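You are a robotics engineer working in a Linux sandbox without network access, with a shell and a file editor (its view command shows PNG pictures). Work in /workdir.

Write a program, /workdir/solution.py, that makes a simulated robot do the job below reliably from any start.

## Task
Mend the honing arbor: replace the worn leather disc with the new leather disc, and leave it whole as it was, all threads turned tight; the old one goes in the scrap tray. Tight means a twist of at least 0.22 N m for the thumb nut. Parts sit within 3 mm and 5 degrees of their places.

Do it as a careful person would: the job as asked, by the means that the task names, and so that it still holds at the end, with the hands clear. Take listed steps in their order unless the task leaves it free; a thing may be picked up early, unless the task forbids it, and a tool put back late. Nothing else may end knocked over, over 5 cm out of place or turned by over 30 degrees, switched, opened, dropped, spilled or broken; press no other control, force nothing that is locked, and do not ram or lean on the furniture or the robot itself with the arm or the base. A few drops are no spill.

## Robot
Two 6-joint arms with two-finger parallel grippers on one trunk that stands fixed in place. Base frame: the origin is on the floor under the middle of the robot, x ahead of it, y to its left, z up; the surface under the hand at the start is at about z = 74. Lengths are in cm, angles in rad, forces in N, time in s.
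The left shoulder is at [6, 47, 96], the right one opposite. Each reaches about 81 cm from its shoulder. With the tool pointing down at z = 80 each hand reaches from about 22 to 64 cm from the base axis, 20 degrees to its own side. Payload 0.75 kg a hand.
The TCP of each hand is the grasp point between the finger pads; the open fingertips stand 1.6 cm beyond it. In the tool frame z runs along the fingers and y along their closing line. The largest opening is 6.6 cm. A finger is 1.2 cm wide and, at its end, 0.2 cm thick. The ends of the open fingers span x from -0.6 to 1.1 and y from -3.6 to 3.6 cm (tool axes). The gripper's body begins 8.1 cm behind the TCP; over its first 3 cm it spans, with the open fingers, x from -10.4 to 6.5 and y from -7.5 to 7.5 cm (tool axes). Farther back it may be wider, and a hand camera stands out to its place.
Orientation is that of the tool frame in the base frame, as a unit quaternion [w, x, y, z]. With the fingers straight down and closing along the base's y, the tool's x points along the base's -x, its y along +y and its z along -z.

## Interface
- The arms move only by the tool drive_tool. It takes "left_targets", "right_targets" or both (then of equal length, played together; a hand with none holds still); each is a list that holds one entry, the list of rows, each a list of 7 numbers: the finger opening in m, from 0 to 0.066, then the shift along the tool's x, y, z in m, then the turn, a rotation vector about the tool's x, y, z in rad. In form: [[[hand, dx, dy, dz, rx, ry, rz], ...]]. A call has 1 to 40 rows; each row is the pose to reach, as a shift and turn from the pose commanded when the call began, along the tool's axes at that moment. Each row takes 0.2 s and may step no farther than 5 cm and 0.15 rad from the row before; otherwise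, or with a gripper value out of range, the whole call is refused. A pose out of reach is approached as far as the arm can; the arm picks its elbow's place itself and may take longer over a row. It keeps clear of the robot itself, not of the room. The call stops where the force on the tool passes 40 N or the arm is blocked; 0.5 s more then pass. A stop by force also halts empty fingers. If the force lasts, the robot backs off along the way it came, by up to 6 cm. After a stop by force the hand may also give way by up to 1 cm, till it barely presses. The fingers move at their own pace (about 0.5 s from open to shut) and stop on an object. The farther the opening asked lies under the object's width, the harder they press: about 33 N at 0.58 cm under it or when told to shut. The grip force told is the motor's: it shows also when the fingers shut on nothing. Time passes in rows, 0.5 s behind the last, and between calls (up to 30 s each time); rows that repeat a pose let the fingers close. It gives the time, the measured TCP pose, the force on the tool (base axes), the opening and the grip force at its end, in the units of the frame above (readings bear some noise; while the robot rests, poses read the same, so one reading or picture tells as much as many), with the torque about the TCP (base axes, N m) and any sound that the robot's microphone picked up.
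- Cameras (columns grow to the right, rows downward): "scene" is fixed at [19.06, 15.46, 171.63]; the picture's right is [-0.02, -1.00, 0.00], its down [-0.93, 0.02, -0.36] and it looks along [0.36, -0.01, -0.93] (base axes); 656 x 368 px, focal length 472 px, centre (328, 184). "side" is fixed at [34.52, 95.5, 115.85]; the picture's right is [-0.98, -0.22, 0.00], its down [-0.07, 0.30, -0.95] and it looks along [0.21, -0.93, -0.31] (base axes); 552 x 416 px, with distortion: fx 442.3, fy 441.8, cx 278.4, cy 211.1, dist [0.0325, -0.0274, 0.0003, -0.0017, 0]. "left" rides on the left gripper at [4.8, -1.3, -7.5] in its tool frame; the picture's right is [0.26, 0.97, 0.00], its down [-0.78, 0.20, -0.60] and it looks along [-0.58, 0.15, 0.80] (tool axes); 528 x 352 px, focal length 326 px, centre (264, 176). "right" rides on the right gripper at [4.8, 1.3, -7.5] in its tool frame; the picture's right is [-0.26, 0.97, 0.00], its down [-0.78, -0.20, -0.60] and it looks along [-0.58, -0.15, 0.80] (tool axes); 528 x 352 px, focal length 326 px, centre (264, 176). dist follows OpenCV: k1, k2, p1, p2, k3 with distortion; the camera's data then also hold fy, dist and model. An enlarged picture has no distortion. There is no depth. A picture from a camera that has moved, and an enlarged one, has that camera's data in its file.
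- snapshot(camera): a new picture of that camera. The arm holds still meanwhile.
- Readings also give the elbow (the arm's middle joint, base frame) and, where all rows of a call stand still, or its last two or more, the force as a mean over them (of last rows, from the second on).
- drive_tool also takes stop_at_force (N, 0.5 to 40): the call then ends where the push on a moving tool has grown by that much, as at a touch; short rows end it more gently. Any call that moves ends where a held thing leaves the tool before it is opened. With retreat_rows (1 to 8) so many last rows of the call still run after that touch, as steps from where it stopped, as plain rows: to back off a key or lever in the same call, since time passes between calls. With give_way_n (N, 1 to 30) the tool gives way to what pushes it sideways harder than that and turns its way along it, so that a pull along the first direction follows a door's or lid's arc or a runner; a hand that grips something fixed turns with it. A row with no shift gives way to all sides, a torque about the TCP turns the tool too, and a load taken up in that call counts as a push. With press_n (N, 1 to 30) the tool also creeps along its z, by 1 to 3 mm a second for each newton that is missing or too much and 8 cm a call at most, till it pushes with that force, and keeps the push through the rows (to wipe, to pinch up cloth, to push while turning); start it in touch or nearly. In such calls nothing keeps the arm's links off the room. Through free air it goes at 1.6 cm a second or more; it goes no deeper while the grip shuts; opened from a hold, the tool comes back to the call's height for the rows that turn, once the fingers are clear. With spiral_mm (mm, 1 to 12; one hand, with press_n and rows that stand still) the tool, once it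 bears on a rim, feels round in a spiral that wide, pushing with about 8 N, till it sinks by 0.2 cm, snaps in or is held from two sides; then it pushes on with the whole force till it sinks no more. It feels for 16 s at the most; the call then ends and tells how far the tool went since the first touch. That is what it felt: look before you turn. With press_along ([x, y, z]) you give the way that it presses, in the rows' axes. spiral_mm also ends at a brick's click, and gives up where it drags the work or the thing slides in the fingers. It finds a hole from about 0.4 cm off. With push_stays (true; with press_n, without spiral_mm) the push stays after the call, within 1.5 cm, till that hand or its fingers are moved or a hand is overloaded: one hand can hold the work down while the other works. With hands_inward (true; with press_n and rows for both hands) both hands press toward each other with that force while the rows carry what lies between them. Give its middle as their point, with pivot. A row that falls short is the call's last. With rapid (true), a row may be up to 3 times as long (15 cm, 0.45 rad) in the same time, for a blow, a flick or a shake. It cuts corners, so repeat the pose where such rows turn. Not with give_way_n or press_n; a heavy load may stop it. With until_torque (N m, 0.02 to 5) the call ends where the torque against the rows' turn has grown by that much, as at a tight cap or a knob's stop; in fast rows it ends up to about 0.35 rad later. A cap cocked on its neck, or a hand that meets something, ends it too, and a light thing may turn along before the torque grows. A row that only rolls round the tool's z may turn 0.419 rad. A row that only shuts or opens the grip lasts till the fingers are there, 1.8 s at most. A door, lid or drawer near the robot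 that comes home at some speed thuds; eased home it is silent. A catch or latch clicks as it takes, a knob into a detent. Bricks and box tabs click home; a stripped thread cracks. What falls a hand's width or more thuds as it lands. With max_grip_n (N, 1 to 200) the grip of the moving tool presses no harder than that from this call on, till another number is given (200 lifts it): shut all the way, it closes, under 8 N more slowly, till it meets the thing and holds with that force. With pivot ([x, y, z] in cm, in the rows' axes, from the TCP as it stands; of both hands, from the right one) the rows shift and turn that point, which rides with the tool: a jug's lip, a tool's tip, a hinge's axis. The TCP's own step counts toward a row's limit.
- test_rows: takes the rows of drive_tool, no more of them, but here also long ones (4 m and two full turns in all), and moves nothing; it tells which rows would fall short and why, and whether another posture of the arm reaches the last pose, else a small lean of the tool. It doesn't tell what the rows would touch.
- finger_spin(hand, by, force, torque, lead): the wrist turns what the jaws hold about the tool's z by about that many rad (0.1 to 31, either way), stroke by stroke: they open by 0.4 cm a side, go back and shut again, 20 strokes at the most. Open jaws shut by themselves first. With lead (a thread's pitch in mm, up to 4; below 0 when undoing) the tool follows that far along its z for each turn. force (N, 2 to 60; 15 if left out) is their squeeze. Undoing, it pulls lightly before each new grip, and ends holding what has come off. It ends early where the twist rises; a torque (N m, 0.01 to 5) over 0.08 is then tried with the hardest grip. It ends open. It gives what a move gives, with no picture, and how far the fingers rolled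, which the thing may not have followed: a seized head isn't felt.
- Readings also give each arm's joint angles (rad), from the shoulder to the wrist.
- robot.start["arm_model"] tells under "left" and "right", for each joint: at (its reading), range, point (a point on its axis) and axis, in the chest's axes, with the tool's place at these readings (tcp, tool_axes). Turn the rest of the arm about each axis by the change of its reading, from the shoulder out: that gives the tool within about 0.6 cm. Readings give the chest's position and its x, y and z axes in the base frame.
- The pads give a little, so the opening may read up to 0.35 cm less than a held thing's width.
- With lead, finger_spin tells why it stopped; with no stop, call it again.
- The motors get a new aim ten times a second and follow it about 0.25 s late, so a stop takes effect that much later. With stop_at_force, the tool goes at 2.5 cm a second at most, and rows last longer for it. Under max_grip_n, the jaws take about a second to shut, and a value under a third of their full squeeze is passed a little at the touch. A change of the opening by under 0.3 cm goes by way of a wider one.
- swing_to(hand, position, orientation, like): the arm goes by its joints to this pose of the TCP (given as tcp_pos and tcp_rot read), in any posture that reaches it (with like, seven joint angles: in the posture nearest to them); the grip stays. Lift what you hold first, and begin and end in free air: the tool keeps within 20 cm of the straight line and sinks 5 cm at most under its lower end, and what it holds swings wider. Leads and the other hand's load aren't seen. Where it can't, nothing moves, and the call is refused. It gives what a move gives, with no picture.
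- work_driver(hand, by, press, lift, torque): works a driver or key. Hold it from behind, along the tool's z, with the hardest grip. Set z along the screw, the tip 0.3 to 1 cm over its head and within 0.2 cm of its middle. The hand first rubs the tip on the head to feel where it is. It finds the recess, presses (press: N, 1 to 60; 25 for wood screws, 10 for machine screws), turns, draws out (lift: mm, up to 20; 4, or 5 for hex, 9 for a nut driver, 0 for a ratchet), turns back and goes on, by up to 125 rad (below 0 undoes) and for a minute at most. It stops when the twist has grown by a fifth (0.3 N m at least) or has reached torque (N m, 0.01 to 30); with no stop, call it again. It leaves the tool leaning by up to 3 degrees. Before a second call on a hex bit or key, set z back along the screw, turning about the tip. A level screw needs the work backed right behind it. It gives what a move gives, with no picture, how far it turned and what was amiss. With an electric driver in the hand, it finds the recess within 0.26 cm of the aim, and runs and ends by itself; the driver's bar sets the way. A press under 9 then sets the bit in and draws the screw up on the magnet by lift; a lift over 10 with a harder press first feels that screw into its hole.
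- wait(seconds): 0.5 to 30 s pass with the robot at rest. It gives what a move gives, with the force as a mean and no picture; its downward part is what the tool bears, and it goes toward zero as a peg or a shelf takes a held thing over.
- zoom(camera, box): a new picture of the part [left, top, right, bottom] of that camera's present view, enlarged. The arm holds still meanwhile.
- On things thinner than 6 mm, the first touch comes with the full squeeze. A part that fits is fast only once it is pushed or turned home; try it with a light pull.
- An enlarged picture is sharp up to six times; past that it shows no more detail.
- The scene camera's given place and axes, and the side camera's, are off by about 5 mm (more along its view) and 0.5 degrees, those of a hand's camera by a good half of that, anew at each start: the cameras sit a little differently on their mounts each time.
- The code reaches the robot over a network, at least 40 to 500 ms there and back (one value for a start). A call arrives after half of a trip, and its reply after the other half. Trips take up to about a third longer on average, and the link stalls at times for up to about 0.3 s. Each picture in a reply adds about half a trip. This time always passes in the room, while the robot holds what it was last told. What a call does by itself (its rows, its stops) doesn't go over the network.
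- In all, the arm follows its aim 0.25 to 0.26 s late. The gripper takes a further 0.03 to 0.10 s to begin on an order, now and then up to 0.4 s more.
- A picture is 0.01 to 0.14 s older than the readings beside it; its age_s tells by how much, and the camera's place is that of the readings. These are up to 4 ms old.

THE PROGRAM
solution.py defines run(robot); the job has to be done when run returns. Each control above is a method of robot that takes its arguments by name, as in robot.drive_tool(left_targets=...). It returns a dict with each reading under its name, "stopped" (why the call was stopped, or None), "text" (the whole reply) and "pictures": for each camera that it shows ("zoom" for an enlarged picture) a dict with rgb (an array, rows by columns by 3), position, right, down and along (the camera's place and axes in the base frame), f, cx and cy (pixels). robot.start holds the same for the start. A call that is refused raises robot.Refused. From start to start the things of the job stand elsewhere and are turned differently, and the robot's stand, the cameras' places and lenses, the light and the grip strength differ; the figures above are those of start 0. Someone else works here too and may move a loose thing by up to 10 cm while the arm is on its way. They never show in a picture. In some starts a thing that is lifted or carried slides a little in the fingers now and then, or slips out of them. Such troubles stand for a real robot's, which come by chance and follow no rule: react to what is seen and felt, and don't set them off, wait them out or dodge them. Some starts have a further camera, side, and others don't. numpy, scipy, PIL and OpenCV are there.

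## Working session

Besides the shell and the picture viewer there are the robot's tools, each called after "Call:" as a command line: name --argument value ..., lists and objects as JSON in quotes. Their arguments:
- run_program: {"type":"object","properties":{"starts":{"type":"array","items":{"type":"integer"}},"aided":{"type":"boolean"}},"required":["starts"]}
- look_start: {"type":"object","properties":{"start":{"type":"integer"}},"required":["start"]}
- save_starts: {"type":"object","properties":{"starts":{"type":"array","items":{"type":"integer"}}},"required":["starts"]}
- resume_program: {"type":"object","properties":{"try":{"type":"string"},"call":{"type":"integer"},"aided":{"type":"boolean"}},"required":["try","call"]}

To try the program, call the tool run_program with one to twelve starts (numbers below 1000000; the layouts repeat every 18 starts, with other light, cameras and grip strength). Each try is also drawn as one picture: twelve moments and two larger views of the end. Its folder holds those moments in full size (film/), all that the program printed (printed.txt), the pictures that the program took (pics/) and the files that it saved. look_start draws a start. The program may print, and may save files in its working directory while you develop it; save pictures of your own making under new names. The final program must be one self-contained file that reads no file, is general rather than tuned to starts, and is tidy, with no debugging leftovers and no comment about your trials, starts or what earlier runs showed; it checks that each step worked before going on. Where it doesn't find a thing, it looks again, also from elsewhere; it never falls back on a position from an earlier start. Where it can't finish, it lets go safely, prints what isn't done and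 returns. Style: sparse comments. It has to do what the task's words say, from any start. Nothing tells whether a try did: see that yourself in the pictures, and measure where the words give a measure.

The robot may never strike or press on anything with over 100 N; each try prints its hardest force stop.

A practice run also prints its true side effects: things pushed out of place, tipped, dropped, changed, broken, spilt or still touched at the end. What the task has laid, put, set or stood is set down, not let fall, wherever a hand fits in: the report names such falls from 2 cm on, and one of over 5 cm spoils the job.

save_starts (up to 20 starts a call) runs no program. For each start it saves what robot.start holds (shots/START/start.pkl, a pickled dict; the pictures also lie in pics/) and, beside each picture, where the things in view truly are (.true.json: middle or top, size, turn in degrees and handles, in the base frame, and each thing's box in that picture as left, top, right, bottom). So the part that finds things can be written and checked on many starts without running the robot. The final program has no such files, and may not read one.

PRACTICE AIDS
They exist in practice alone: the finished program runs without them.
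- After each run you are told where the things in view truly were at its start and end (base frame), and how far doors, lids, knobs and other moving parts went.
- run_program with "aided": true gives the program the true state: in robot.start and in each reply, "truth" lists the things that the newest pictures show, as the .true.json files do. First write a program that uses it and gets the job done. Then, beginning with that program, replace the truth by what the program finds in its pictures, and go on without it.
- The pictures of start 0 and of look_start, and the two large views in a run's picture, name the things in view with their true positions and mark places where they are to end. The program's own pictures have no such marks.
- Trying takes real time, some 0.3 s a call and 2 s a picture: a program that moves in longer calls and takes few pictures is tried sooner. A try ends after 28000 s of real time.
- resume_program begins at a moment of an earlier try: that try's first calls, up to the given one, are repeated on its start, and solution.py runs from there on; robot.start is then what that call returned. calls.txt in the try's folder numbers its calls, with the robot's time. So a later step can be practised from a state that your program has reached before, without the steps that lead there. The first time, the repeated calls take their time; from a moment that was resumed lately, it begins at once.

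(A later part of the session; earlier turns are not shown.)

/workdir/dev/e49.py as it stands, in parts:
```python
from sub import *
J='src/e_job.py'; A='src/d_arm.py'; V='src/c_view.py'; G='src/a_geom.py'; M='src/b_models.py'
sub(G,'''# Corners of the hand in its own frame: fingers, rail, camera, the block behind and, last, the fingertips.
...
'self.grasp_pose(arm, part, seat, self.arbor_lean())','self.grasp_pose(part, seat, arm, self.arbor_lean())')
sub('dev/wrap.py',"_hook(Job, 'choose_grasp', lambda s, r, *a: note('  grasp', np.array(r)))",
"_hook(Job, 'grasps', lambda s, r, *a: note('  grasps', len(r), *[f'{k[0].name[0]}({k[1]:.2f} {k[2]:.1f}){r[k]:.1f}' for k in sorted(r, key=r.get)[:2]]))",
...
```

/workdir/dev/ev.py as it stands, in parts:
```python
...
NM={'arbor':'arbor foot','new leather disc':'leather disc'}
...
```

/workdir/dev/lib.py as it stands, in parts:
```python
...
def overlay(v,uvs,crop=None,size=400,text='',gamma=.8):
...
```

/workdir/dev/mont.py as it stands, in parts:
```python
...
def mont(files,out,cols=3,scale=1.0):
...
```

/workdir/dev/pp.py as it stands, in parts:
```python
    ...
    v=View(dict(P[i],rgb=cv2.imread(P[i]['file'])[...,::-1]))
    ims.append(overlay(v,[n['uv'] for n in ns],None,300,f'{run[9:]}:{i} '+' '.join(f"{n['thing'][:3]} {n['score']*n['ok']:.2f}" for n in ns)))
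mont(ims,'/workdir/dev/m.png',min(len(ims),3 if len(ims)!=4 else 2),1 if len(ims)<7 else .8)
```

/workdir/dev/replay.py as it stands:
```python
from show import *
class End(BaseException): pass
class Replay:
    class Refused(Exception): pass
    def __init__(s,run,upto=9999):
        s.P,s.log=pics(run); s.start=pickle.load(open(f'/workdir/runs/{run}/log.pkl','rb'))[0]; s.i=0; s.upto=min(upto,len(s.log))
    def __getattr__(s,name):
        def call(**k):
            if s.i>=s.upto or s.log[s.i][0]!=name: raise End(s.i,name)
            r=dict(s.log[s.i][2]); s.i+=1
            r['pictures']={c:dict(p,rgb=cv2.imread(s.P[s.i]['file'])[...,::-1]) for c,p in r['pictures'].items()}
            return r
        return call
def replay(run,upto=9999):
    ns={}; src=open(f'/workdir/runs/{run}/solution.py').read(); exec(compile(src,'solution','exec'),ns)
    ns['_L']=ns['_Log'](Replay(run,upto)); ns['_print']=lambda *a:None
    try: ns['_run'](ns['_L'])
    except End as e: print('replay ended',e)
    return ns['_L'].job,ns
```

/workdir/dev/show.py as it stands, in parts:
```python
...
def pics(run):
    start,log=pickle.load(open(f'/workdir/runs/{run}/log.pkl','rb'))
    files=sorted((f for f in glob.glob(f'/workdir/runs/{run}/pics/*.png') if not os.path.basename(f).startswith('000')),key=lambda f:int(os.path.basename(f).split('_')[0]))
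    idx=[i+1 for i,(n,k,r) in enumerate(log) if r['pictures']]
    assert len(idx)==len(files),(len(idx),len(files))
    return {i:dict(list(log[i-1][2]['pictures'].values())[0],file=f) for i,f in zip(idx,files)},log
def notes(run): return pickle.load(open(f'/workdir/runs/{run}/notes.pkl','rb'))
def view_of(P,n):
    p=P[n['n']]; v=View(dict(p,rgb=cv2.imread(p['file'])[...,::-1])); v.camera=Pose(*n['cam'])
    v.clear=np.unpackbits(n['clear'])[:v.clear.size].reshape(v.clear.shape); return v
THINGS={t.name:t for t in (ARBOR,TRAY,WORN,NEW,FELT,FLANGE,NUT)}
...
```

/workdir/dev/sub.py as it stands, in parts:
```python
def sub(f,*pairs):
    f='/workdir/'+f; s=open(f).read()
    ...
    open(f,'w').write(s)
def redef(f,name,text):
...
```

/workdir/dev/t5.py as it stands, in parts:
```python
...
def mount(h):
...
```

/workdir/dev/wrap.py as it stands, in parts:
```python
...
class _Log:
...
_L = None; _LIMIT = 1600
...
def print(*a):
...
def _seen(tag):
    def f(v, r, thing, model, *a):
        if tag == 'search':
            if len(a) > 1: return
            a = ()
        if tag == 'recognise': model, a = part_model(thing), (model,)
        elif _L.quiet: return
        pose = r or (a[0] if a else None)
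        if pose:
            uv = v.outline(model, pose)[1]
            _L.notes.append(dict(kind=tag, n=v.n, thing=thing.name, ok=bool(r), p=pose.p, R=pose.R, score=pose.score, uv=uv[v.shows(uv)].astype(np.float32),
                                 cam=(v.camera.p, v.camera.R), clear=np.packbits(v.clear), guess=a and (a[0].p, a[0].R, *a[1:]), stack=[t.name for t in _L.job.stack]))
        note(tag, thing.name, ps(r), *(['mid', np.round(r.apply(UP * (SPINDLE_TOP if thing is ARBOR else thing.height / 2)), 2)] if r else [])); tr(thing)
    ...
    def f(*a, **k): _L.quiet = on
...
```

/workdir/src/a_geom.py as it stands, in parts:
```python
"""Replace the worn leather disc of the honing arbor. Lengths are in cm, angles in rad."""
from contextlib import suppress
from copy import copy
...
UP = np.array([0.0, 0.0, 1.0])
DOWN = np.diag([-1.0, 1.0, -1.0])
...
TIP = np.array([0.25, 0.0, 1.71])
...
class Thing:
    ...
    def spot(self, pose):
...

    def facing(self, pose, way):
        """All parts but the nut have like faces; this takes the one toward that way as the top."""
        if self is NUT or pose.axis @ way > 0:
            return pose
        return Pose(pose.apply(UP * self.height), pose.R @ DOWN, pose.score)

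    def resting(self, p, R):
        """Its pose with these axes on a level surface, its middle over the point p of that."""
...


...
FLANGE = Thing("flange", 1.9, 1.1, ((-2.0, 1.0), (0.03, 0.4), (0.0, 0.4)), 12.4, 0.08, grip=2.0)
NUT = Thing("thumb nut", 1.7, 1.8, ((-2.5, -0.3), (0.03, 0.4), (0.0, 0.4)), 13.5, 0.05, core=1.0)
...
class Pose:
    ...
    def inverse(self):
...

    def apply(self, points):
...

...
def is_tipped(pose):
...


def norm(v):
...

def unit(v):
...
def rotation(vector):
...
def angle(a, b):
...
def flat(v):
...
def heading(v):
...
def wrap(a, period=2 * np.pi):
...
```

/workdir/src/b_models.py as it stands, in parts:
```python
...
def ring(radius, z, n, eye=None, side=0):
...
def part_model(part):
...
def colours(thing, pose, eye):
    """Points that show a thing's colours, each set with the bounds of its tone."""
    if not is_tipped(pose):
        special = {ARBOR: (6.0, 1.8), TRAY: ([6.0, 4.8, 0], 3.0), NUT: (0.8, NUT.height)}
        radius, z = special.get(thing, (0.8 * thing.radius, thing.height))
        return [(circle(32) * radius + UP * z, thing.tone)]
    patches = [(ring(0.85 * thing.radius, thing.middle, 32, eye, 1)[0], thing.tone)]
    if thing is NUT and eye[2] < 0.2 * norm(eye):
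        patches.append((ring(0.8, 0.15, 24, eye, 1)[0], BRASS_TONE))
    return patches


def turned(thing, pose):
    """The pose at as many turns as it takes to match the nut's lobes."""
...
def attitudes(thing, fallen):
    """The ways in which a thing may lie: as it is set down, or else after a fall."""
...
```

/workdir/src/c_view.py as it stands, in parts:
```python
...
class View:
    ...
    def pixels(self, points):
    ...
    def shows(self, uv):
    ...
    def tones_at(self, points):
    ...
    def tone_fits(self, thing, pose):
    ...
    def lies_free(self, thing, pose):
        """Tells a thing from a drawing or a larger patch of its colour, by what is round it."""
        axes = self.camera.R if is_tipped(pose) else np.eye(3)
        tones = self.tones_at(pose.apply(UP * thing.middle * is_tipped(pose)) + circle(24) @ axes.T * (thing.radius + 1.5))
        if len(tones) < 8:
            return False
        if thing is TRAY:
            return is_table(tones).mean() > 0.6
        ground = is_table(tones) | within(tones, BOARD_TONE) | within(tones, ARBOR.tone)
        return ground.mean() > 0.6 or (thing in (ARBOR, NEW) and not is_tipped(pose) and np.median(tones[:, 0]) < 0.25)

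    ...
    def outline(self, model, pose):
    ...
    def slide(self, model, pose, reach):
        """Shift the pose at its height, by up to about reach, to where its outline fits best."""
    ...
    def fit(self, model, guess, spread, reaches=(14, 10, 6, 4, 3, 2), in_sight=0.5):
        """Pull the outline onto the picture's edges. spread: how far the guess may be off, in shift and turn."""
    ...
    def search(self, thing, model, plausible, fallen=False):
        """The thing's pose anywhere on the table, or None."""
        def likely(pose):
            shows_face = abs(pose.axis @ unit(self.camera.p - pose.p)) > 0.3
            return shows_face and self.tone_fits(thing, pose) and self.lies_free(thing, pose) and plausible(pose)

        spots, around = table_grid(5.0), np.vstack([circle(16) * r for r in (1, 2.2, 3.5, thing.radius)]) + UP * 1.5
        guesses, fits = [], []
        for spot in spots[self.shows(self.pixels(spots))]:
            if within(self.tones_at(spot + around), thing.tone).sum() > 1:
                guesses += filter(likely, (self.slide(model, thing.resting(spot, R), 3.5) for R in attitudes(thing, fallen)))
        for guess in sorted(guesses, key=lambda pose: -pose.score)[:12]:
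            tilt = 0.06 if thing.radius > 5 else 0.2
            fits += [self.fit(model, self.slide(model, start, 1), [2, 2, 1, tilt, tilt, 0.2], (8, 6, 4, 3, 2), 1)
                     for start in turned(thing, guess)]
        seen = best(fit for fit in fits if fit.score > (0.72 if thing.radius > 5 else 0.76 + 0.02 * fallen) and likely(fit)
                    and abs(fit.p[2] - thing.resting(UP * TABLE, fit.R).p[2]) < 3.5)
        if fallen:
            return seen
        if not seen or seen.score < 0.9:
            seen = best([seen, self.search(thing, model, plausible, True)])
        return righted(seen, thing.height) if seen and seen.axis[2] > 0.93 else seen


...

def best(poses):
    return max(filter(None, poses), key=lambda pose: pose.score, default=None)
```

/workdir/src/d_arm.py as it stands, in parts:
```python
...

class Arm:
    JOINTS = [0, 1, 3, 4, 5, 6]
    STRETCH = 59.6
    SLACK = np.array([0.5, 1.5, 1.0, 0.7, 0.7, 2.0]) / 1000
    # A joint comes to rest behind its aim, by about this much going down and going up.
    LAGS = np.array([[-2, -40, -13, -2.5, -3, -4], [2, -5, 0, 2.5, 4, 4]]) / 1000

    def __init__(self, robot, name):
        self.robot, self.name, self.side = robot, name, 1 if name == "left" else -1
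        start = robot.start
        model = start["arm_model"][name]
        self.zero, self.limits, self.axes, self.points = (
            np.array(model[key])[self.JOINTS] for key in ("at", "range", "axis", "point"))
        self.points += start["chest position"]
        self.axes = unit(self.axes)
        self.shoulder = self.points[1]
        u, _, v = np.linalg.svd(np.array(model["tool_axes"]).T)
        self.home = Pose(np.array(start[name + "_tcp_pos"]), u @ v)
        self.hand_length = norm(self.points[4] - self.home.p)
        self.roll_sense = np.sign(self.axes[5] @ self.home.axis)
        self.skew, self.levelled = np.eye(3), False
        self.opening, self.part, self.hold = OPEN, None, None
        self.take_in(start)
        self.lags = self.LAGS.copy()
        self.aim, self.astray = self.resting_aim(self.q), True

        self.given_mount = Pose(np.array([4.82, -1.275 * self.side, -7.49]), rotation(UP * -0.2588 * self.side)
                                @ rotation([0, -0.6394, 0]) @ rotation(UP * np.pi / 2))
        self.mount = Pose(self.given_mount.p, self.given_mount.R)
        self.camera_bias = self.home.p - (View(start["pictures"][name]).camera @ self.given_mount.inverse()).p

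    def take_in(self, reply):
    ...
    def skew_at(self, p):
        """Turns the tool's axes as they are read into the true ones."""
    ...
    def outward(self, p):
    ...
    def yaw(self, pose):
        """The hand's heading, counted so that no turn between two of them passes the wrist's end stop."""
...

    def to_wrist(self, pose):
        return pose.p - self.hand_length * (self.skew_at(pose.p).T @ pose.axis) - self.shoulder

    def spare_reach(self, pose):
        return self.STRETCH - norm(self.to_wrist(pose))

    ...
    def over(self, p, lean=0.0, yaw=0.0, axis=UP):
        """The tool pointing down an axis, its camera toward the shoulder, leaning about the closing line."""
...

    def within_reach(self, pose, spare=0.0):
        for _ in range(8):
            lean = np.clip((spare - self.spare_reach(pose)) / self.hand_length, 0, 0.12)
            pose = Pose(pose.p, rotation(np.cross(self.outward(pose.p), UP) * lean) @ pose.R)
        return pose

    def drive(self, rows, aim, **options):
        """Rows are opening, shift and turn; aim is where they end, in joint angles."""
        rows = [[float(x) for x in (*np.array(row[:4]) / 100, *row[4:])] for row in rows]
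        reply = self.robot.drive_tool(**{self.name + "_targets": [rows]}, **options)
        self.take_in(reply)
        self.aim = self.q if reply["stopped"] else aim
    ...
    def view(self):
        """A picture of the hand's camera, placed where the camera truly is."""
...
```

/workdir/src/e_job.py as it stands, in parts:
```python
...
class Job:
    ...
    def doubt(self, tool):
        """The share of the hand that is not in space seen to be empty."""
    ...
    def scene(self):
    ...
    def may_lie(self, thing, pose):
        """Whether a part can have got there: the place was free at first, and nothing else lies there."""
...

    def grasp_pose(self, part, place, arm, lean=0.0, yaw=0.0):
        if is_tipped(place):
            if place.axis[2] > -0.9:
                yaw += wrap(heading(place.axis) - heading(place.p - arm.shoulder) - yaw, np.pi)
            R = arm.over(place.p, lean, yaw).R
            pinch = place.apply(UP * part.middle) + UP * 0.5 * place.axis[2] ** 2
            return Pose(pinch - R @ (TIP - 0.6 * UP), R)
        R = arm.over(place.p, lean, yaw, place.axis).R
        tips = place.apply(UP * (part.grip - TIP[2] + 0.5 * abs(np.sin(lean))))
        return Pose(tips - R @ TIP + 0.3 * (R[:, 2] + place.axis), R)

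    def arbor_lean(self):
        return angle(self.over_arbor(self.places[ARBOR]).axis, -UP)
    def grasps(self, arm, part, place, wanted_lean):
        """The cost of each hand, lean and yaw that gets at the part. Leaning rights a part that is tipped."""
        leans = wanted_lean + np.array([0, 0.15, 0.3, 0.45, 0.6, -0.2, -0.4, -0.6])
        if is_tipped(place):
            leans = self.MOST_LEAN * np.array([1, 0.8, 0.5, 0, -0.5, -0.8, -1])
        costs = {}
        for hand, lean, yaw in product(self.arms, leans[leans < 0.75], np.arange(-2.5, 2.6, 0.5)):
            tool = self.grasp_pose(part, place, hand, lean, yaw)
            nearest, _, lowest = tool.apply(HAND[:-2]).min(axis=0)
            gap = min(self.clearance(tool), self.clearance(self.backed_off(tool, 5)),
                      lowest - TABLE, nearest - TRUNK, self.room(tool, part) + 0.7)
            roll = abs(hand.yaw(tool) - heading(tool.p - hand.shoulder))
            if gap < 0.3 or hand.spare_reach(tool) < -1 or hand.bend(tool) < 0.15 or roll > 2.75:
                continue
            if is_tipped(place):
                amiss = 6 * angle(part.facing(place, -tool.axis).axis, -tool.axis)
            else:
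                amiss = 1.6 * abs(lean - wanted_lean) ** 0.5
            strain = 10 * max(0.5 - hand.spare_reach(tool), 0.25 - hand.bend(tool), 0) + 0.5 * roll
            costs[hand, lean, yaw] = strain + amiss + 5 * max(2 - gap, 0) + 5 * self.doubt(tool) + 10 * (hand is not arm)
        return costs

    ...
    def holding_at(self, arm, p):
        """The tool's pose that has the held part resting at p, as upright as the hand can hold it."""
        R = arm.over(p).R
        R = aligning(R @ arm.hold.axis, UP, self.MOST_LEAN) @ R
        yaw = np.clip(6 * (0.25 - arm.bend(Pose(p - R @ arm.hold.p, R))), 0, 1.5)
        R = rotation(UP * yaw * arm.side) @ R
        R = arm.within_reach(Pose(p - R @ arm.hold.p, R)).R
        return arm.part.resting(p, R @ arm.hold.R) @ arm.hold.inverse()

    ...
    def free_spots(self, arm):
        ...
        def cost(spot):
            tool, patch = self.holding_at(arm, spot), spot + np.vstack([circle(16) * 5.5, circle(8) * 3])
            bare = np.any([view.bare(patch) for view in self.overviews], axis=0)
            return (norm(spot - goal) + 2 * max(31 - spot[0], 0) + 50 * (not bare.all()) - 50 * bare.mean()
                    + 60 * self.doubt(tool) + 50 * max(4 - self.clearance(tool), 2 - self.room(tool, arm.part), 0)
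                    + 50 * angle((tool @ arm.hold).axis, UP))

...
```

View /workdir/dev/m.png

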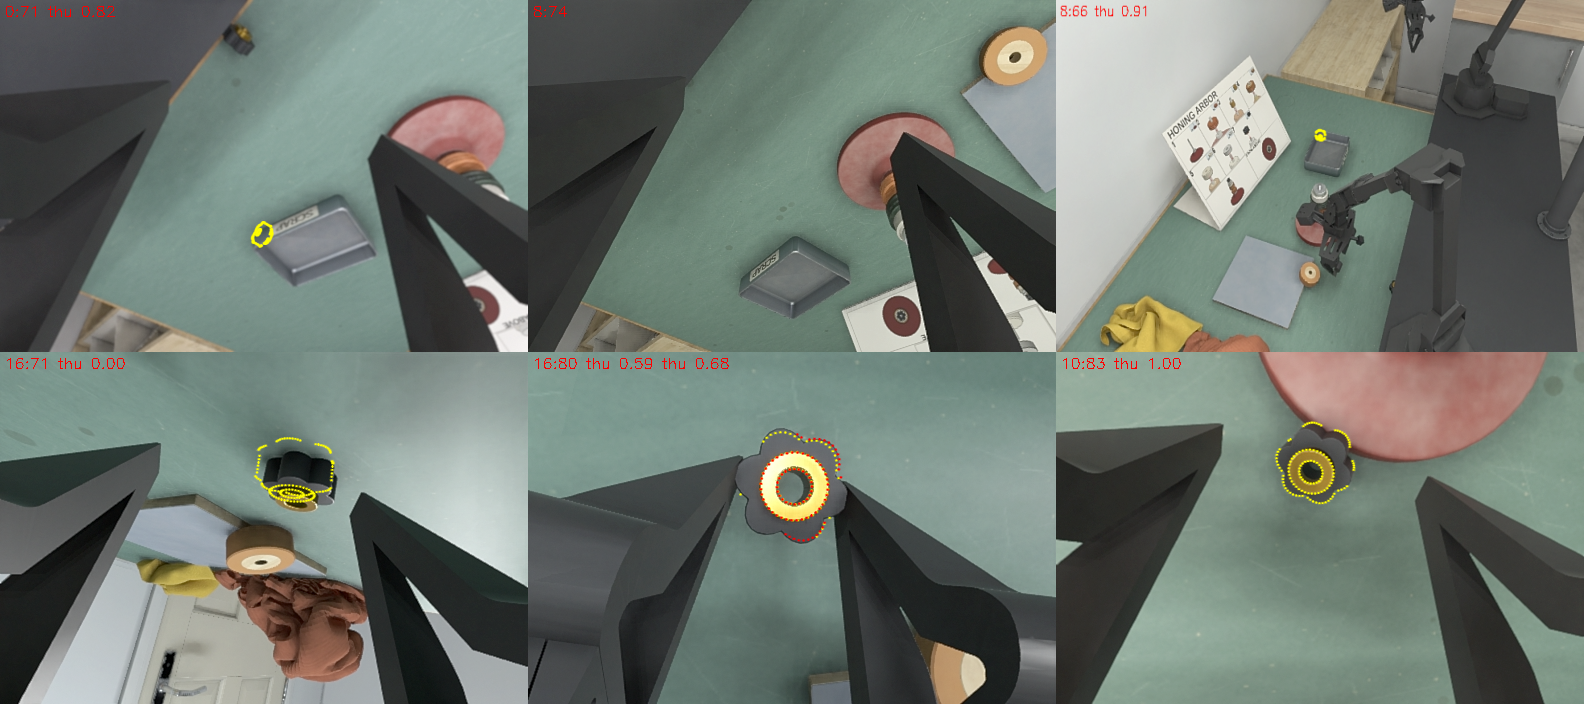

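```bash
cd /workdir; X='nudge|trim|loc.* arbor|withdraw|search.*None|103\. |move|==|6\.600|on_spindle'; for r in "1 66 112" "2 70 116" "11 65 108" "1 185 194"; do set -- $r; echo "--- $1"; ./nt 017_start$1 $2 $3 "$X" 110 | uniq | head -28; done; cd dev; cat > t38.py <<'E'
from replay import *
for a in sys.argv[1:]:
    run,i=a.split(':'); run=run.replace('_','_start'); i=int(i); P,log=pics(run); n=[n for n in notes(run) if n['n']==i][0]; v=view_of(P,n); N=THINGS[n['thing']]; m=part_model(N)
    g=Pose(*n['guess'][:2]); f=best(v.fit(m,v.slide(m,s,3),[2,2,2,.25,.25,.2]) for s in turned(N,g))
    print(a,f.p,f.axis,f.score,v.tone_fits(N,f),v.lies_free(N,f),[np.median(v.tones_at(f.apply(pp)),0) for pp,_ in colours(N,f,f.inverse().apply(v.camera.p))])
E
python3 t38.py 017_16:71; grep -h "recognise.*None" ../runs/017*/notes.txt | wc -l;  grep -h "recognise" ../runs/017*/notes.txt | wc -l
```

```text
--- 1
[67 143s] recognise nut None | true [41.8, 25.7, 74.9] y121 t180
[68 143s] search nut [42.18 25.76 75.69] tilt [1.1 -0.8] s 0.96 | true [41.8, 25.7, 74.9] y121 t180
[68 143s] grasps 43 l(0.70 1.0)15.4 l(0.70 -1.5)15.5
[70 151s] recognise nut [43.51 25.36 76.74] tilt [1.3 1.3] s 0.85 | true [41.8, 25.7, 74.9] y121 t180
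[70 151s] grasps 41 l(-0.70 1.0)15.2 l(-0.70 0.5)15.4
[72 159s] recognise nut None | true [41.8, 25.7, 74.9] y121 t180
[75 167s] search nut [42.28 26.23 75.33] tilt [3.1 -1.6] s 0.97 | true [41.8, 25.7, 74.9] y121 t180
[75 167s] grasps 44 l(0.70 -2.0)15.5 l(0.70 -1.5)15.5
[77 175s] recognise nut [41.74 26.75 76.2 ] tilt [0.8 -0.6] s 0.77 | true [41.8, 25.7, 74.9] y121 t180
[79 180s] loc nut [41.4 26.03 75.91] tilt [-1.4 -1.3] s 0.72 | true [41.8, 25.7, 74.9] y121 t180
[80 181s] grip 0.000 3.280
[82 184s] loc nut [41.05 26.42 78.91] tilt [-1.2 -0.1] s 0.81 | true [41.4, 26.0, 77.9] y124 t179
[84 193s] loc nut [34.65 31.45 80.89] tilt [-49.7 25.9] s 0.84 | true [33.3, 31.1, 80.1] y-116 t103
[88 200s] recognise nut [34.79 31.21 76.24] tilt [-51.1 26. ] s 0.93 | true [33.6, 31.1, 75.8] y-114 t90
[88 200s] grasps 28 l(0.00 -1.5)9.4 l(0.00 -1.0)9.4
[90 206s] recognise nut [34.42 31.02 75.87] tilt [-50.2 27.5] s 0.93 | true [33.6, 31.1, 75.8] y-114 t90
[92 209s] loc nut [34.56 31.05 75.86] tilt [-50.2 27.5] s 0.85 | true [33.6, 31.1, 75.8] y-114 t90
[93 211s] grip 0.000 3.340
[95 213s] loc nut [34.45 30.83 78.97] tilt [-50.1 27.8] s 0.96 | true [33.5, 30.8, 78.9] y-115 t90
[97 219s] loc nut [34.25 31.52 80.15] tilt [-37.4 20.8] s 0.85 | true [33.0, 31.2, 79.9] y-114 t50
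[101 227s] recognise nut [34.81 31.1 74.67] tilt [-0.4 1.8] s 0.92 | true [34.4, 30.6, 74.9] y-115 t0
[101 227s] grasps 79 l(0.00 0.0)0.0 l(0.00 -0.5)0.2
[103 232s] recognise nut [34.36 30.91 74.03] tilt [-0.3 1.5] s 0.99 | true [34.4, 30.6, 74.9] y-115 t0
[105 236s] loc nut [34.54 31.01 74.1 ] tilt [-0.1 0.8] s 0.93 | true [34.4, 30.6, 74.9] y-115 t0
[106 238s] grip 0.000 3.310
[108 240s] loc nut [34.58 30.88 77.13] tilt [-0.4 0.2] s 0.92 | true [34.3, 30.4, 78.0] y-114 t0
[109 240s] loc nut [34.57 30.85 77.15] tilt [-0.3 0.8] s 0.90 | true [34.3, 30.4, 78.0] y-114 t0
[111 244s] loc nut [33.59 30.53 79. ] tilt [-0. 0.1] s 0.93 | true [33.3, 29.9, 79.8] y-116 t1
--- 2
[71 144s] recognise nut None | true [28.8, 29.4, 74.9] y73 t180
[73 144s] search nut [29.3 28.53 75.41] tilt [-0.4 -4. ] s 0.95 | true [28.8, 29.4, 74.9] y73 t180
[73 144s] grasps 42 l(0.70 2.0)15.5 l(0.70 2.5)15.7
[75 154s] recognise nut None | true [28.8, 29.4, 74.9] y73 t180
[77 162s] search nut [28.31 29.27 76.12] tilt [0.3 -0.5] s 1.00 | true [28.8, 29.4, 74.9] y73 t180
[77 162s] grasps 42 l(-0.70 -1.0)15.6 l(-0.70 -0.5)15.6
[79 168s] recognise nut [28.23 28.86 75.59] tilt [-1.7 -0.6] s 1.00 | true [28.8, 29.4, 74.9] y73 t180
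[81 171s] loc nut [28.35 28.82 75.54] tilt [-1.8 -0.9] s 0.81 | true [28.8, 29.4, 74.9] y73 t180
[82 172s] grip 0.000 3.360
[84 174s] loc nut [28.29 28.76 78.41] tilt [-1.5 -0.8] s 0.77 | true [28.7, 29.4, 77.8] y73 t180
[86 184s] loc nut [32.75 27.94 80.93] tilt [35.5 43.8] s 0.97 | true [33.8, 29.2, 80.9] y-164 t100
[90 192s] recognise nut [32.92 27.46 75.57] tilt [35.9 44.6] s 0.99 | true [34.1, 28.7, 75.8] y141 t90
[90 192s] grasps 77 l(-0.70 0.0)6.8 l(-0.70 0.5)6.8
[92 198s] recognise nut [33.54 28.14 75.47] tilt [35.2 45.1] s 0.93 | true [34.1, 28.7, 75.8] y141 t90
[94 201s] loc nut [33.62 28.01 75.61] tilt [35.3 45.1] s 0.79 | true [34.1, 28.7, 75.8] y141 t90
[95 203s] grip 0.000 3.370
[97 206s] loc nut [33.66 27.99 78.29] tilt [35.2 45.2] s 0.81 | true [34.1, 28.7, 78.4] y140 t90
[99 212s] loc nut [31.67 28.86 79.22] tilt [4.7 5.9] s 0.81 | true [32.3, 29.6, 80.3] y60 t9
[103 220s] recognise nut [31.96 28.76 73.86] tilt [0.7 -1.1] s 0.91 | true [32.6, 29.4, 74.9] y60 t0
[103 220s] grasps 58 l(0.00 -1.5)1.1 l(0.00 -2.0)1.3
[106 231s] recognise nut [32.48 29.06 74.14] tilt [1.6 1.6] s 1.00 | true [32.6, 29.4, 74.9] y60 t0
[108 234s] loc nut [32.54 29. 74.07] tilt [1.1 0.8] s 0.94 | true [32.6, 29.4, 74.9] y60 t0
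[109 235s] grip 0.000 3.280
[111 237s] loc nut [32.71 28.95 76.97] tilt [0.8 1.3] s 0.94 | true [32.8, 29.3, 77.8] y59 t2
[112 237s] loc nut [32.71 28.95 76.97] tilt [0.8 1.5] s 0.94 | true [32.8, 29.3, 77.8] y59 t2
[114 245s] loc nut [36.38 36.54 78.93] tilt [-0.4 -0.9] s 0.94 | true [36.3, 36.8, 79.8] y160 t1
--- 11
[66 143s] recognise nut [47.23 19.15 75.66] tilt [-1.5 0.4] s 0.87 | true [46.5, 18.6, 74.9] y154 t180
[66 143s] grasps 15 l(0.70 1.0)15.3 l(-0.56 -2.0)17.1
[68 150s] recognise nut [46.2 19.08 75.61] tilt [2.3 -1.5] s 0.92 | true [46.5, 18.6, 74.9] y154 t180
[70 154s] loc nut [46.34 18.89 75.62] tilt [0.6 -0.9] s 0.78 | true [46.5, 18.6, 74.9] y154 t180
[71 156s] grip 0.000 3.340
[73 158s] loc nut [46.28 18.96 78.37] tilt [0.1 -1.1] s 0.84 | true [46.5, 18.7, 77.7] y154 t180
[75 166s] loc nut [33.05 25.17 81.21] tilt [-44.7 34.4] s 0.86 | true [32.6, 25.9, 81.1] y58 t101
[79 174s] recognise nut [34.04 26.05 75.6 ] tilt [-44.3 36.4] s 0.90 | true [33.4, 26.3, 75.8] y47 t90
[79 174s] grasps 28 l(0.00 -1.5)9.8 l(0.00 -1.0)9.8
[81 179s] recognise nut [34.13 25.98 75.86] tilt [-45.2 35.2] s 0.99 | true [33.4, 26.3, 75.8] y47 t90
[83 183s] loc nut [34.1 25.79 75.83] tilt [-45.4 34.8] s 0.89 | true [33.4, 26.3, 75.8] y47 t90
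[84 185s] grip 0.000 3.390
[86 187s] loc nut [34.36 25.78 78.95] tilt [-44.9 35.5] s 0.95 | true [33.7, 26.3, 78.8] y47 t90
[88 193s] loc nut [34.25 23.88 80.45] tilt [-33. 27.1] s 0.96 | true [33.9, 24.4, 81.0] y36 t50
[92 201s] recognise nut [35.28 23.63 74.26] tilt [-6.7 -1.8] s 0.98 | true [35.1, 23.3, 74.9] y37 t0
[92 201s] grasps 75 l(0.00 0.0)0.4 l(0.00 0.5)0.5
[94 206s] recognise nut [35.04 23.51 74.08] tilt [-0.3 -0.3] s 1.00 | true [35.1, 23.3, 74.9] y37 t0
[94 206s] grasps 80 l(0.00 0.0)0.4 l(0.00 0.5)0.8
[96 209s] recognise nut [35.11 23.49 74.08] tilt [-0.9 0.1] s 1.00 | true [35.1, 23.3, 74.9] y37 t0
[99 214s] loc nut [35.07 23.28 74.07] tilt [-1.2 -1.1] s 0.92 | true [35.1, 23.3, 74.9] y37 t0
[100 216s] grip 0.000 3.340
[102 218s] loc nut [35.3 23.31 77.08] tilt [-0.2 0.9] s 0.89 | true [35.3, 23.3, 77.9] y38 t1
[103 218s] loc nut [35.28 23.3 77.08] tilt [0.4 1.7] s 0.86 | true [35.3, 23.3, 77.9] y38 t1
[105 224s] loc nut [33.53 25.9 79.26] tilt [-0.3 0.3] s 0.88 | true [33.6, 25.9, 80.1] y40 t1
--- 1
[188 411s] recognise felt [33.74 22.66 75.04] tilt [-2.9 -2.6] s 0.91 | true [32.1, 22.6, 74.9] y-150 t0
[188 411s] grasps 60 l(0.00 1.0)0.5 l(0.00 -1.0)0.6
[190 416s] recognise felt [32.71 23.25 74.23] tilt [0.2 -1. ] s 0.95 | true [32.1, 22.6, 74.9] y-150 t0
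[190 416s] grasps 60 l(0.00 -1.0)0.5 l(0.00 1.0)0.5
[192 424s] recognise felt [32.13 23.39 74.15] tilt [1.6 -0.5] s 1.00 | true [32.1, 22.6, 74.9] y-150 t0
[194 428s] loc felt None | true [31.6, 14.4, 74.9] y-136 t0
[194 428s] PRINT Trouble: the felt is not between the fingers
017_16:71 [33.23 27.51 75.73] [ 0.01  0.05 -1.  ] 0.8333333 False True [array([-1.89, -0.01,  0.04], dtype=float32), array([-0.74,  0.34, -0.95], dtype=float32)]
51
183
```

```bash
cd /workdir/dev && python3 t38.py 017_1:72 017_2:75 && cat > e50.py <<'E'
from sub import *
J='src/e_job.py'; A='src/d_arm.py'; V='src/c_view.py'; G='src/a_geom.py'; M='src/b_models.py'
redef(A,'to_wrist','''
    def posture(self, pose):
        """The reach left over, and the wrist's bend, downward part of that and roll."""
        R = self.skew_at(pose.p).T @ pose.R
        wrist = pose.p - self.hand_length * R[:, 2] - self.shoulder
        across = unit(np.cross(UP, wrist))
        forearm = rotation(across * np.arccos(min(norm(wrist) / (self.STRETCH + 1), 1))) @ unit(wrist)
        hinge = np.cross(forearm, R[:, 2])
        return Posture(self.STRETCH - norm(wrist), angle(forearm, R[:, 2]), hinge @ across, angle(hinge, R[:, 1]))
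''')
redef(A,'spare_reach','''
    def strain(self, pose):
        """From 0 for an easy pose to 1 at the arm's limits; the wrist cannot go through straight."""
        spare, bend, droop, roll = self.posture(pose)
        return max((0.5 - spare) / 1.5, (bend - 1.75) / 0.25, (0.25 - droop) / 0.15, (roll - 2.5) / 0.3, 0)
''')
redef(A,'bend','')
redef(A,'within_reach','''
    def within_reach(self, pose, spare=0.0):
        """The pose leaning outward as far as the arm needs."""
        for _ in range(8):
            posture = self.posture(pose)
            lean = max((spare - posture.spare) / self.hand_length, (posture.bend - 2.05) / 2)
            if lean <= 0:
                break
            pose = Pose(pose.p, rotation(np.cross(self.outward(pose.p), UP) * min(lean, 0.12)) @ pose.R)
        return pose
''')
sub(A,'''class Arm:''','''Posture = namedtuple("Posture", "spare bend droop roll")


class Arm:''')
sub(G,'from contextlib','from collections import namedtuple\nfrom contextlib',
'''    def facing(self, pose, way):
        """All parts but the nut have like faces; this takes the one toward that way as the top."""
        if self is NUT or pose.axis @ way > 0:
            return pose
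        return Pose(pose.apply(UP * self.height), pose.R @ DOWN, pose.score)
''','''    def flipped(self, pose):
        return Pose(pose.apply(UP * self.height), pose.R @ DOWN, pose.score)

    def facing(self, pose, way):
        """All parts but the nut have like faces; this takes the one toward that way as the top."""
        return pose if self is NUT or pose.axis @ way > 0 else self.flipped(pose)
''')
redef(J,'grasp_pose','''
    def grasp_pose(self, part, place, arm, lean=0.0, yaw=0.0):
        grip = part.grip
        if is_tipped(place):
            middle, place, grip = place.apply(UP * part.middle), part.flipped(place), FLANGE.grip
            if is_tipped(place):
                R = arm.over(middle, lean, yaw + wrap(heading(place.axis) - heading(middle - arm.shoulder) - yaw, np.pi)).R
                return Pose(middle - R @ (TIP - 0.6 * UP), R)
        R = arm.over(place.p, lean, yaw, place.axis).R
        tips = place.apply(UP * (grip - TIP[2] + 0.5 * abs(np.sin(lean))))
        return Pose(tips - R @ TIP + 0.3 * (R[:, 2] + place.axis), R)
''')
sub(J,'''            roll = abs(hand.yaw(tool) - heading(tool.p - hand.shoulder))
            if gap < 0.3 or hand.spare_reach(tool) < -1 or hand.bend(tool) < 0.15 or roll > 2.75:
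                continue
''','''            strain = hand.strain(tool)
            if gap < 0.3 or strain > 1:
                continue
''','''            strain = 10 * max(0.5 - hand.spare_reach(tool), 0.25 - hand.bend(tool), 0) + 0.5 * roll
            costs[hand, lean, yaw] = strain + amiss + 5 * max(2 - gap, 0) + 5 * self.doubt(tool) + 10 * (hand is not arm)
''','''            costs[hand, lean, yaw] = (amiss + 0.5 * abs(yaw) + 8 * strain + 5 * max(2 - gap, 0)
                                      + 5 * self.doubt(tool) + 10 * (hand is not arm))
''','amiss = 6 * angle(part.facing(place, -tool.axis).axis, -tool.axis)','amiss = 6 * angle(part.facing(place, -tool.axis).axis, -tool.axis) + 0.5 * lean',
'arm.bend(Pose(p - R @ arm.hold.p, R))','arm.posture(Pose(p - R @ arm.hold.p, R)).droop',
'''+ 50 * angle((tool @ arm.hold).axis, UP))''','''+ 50 * angle((tool @ arm.hold).axis, UP) + 20 * arm.strain(tool))''')
sub(M,'''    patches = [(ring(0.85 * thing.radius, thing.middle, 32, eye, 1)[0], thing.tone)]''',
'''    tinged_by_table = np.array(thing.tone) - [[0.3, 0], [0.12, 0], [0.05, 0]]
    patches = [(ring(0.85 * thing.radius, thing.middle, 32, eye, 1)[0], tinged_by_table)]''')
sub(V,'''                guesses += filter(likely, (self.slide(model, thing.resting(spot, R), 3.5) for R in attitudes(thing, fallen)))
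        for guess in sorted(guesses, key=lambda pose: -pose.score)[:12]:''','''                slid = (self.slide(model, thing.resting(spot, R), 3.5) for R in attitudes(thing, fallen))
                guesses += ranked(filter(likely, slid))[:2]
        for guess in ranked(guesses)[:12]:''','''def best(poses):
    return max(filter(None, poses), key=lambda pose: pose.score, default=None)''','''def ranked(poses):
    return sorted(filter(None, poses), key=lambda pose: -pose.score)


def best(poses):
    return next(iter(ranked(poses)), None)''','ground.mean() > 0.6','ground.mean() > 0.52')
sub('dev/wrap.py','''        if pose:
            uv = v.outline(model, pose)[1]
''','''        if not pose: _L.notes.append(dict(kind=tag, n=v.n, thing=thing.name, ok=False, score=0, uv=[], cam=(v.camera.p, v.camera.R), clear=np.packbits(v.clear)))
        else:
            uv = v.outline(model, pose)[1]
''')
E
python3 e50.py; cd ..; ./build.sh; grep -n "spare_reach\|\.bend(" src/*.py; cd dev; cat > t40.py <<'E'
from replay import *
from ev import NM
import lib
ims=[]
for a in sys.argv[1:]:
    run,rng,th=a.split(':'); run=run.replace('_','_start'); lo,hi=map(int,rng.split('-')); N=globals()[th]
    old,ns=replay(run,22); P,log=pics(run); job=Job(old.robot._r); job.overviews=old.overviews
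    job.places={THINGS[k.name]:Pose(v.p,v.R) for k,v in old.places.items()}
    for x,y in zip(job.arms,old.arms): x.skew,x.mount=y.skew,Pose(y.mount.p,y.mount.R,1)
    t=[t for x in log[:hi] for t in x[2].get('truth',[]) if t['name']==NM.get(N.name,N.name) and 'centre' in t][-1]; c=np.array(t['centre'])
    for i,(name,k,r) in enumerate(log[:hi],1):
        for x in job.arms:
            if x.name+'_tcp_pos' in r: x.take_in(r)
        if i>=lo and i in P:
            job.robot.i=i-1; job.robot.upto=i; v=job.scene() if k['camera']=='scene' else job.arms[k['camera']=='right'].view()
            if not v.shows(v.pixels(c)): continue
            s=job.search(v,N); m=part_model(N)
            f=best(v.fit(m,v.slide(m,g,3),[2,2,1,.2,.2,.2],(8,6,4,3,2),1) for R in attitudes(N,1)+attitudes(N,0) for g in turned(N,N.resting(flat(c)+UP*74,R)))
            print(run,i,k['camera'],s and (N.spot(s)[:2]-c[:2],round(s.score,2)),'| best',N.spot(f)[:2]-c[:2],f.axis,round(f.score,2),v.tone_fits(N,f),v.lies_free(N,f),job.may_lie(N,f))
            ims.append(overlay(v,[v.outline(m,f)[1]],3,250,f'{run[9:]}:{i}'))
mont(ims,'m.png',6,1)
E
python3 t40.py 017_0:65-106:NUT 017_8:64-111:NUT; ../nt 017_start7 325 373 'nudge|trim|loc.* arbor|withdraw|search.*None|103\. |move|==|6\.600|on_spindle'
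```

```text
017_1:72 [41.67 26.22 75.92] [-0.02 -0.04 -1.  ] 1.0 False True [array([-0.55,  0.13,  0.12], dtype=float32), array([ 0.45,  0.15, -0.14], dtype=float32)]
017_2:75 [28.25 28.85 75.68] [-0.02  0.01 -1.  ] 0.875 False True [array([-1.9 ,  0.01, -0.02], dtype=float32), array([-0.35,  0.31, -0.48], dtype=float32)]
replay ended (22, 'drive_tool')
017_start0 69 left None | best [-0.19  0.19] [0.01 1.   0.05] 0.67 True True False
017_start0 71 left (array([ 20.74, -19.27]), np.float32(0.82)) | best [0.36 0.12] [ 0.03 -1.   -0.02] 0.9 True True False
017_start0 76 scene None | best [ 0.45 -0.37] [ 0.04 -1.   -0.03] 0.87 True True True
017_start0 85 scene None | best [-0.08 -0.86] [-1.   -0.    0.04] 0.87 False True False
017_start0 95 scene None | best [-0.09 -0.87] [-1.    0.    0.04] 0.87 False True False
017_start0 104 scene None | best [ 0.44 -0.37] [ 0.04 -1.   -0.03] 0.86 True True True
replay ended (22, 'drive_tool')
017_start8 66 scene (array([ 39.94, -46.66]), np.float32(0.89)) | best [ 2.26 -1.92] [ 0.91 -0.4   0.12] 0.7 False True True
017_start8 77 scene None | best [ 2.13 -3.11] [ 0.95 -0.32 -0.01] 0.68 False True True
017_start8 86 scene (array([ 39.91, -46.54]), np.float32(0.89)) | best [ 2.24 -1.56] [ 0.92 -0.39 -0.01] 0.74 False True True
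017_start8 92 left None | best [ 0.85 -4.06] [-0.99  0.03 -0.14] 0.35 False False False
017_start8 100 scene None | best [ 2.25 -1.91] [ 0.91 -0.41  0.1 ] 0.7 False True True
017_start8 109 scene None | best [ 2.3  -1.83] [ 0.9  -0.43  0.08] 0.68 False True True
[325 700s] DROP worn edge [36. 36.53 0. ] | true [42.6, 10.9, 83.6] y-88 t0
[325 700s] PRINT Trouble: injected drop
[328 706s] grasps 76 l(0.00 -1.5)0.7 l(0.00 -1.0)1.0
[330 711s] recognise worn None | true [42.6, 10.9, 83.6] y-88 t0
[367 790s] search worn [37.25 34.93 75.72] tilt [-24.6 -13. ] s 0.83 | true [42.6, 10.9, 83.6] y-88 t0
[367 790s] grasps 46 l(0.00 -1.0)1.2 l(0.00 1.5)1.2
[370 800s] recognise worn None | true [42.6, 10.9, 83.6] y-88 t0
[373 808s] PRINT Trouble: the worn is not to be found
```

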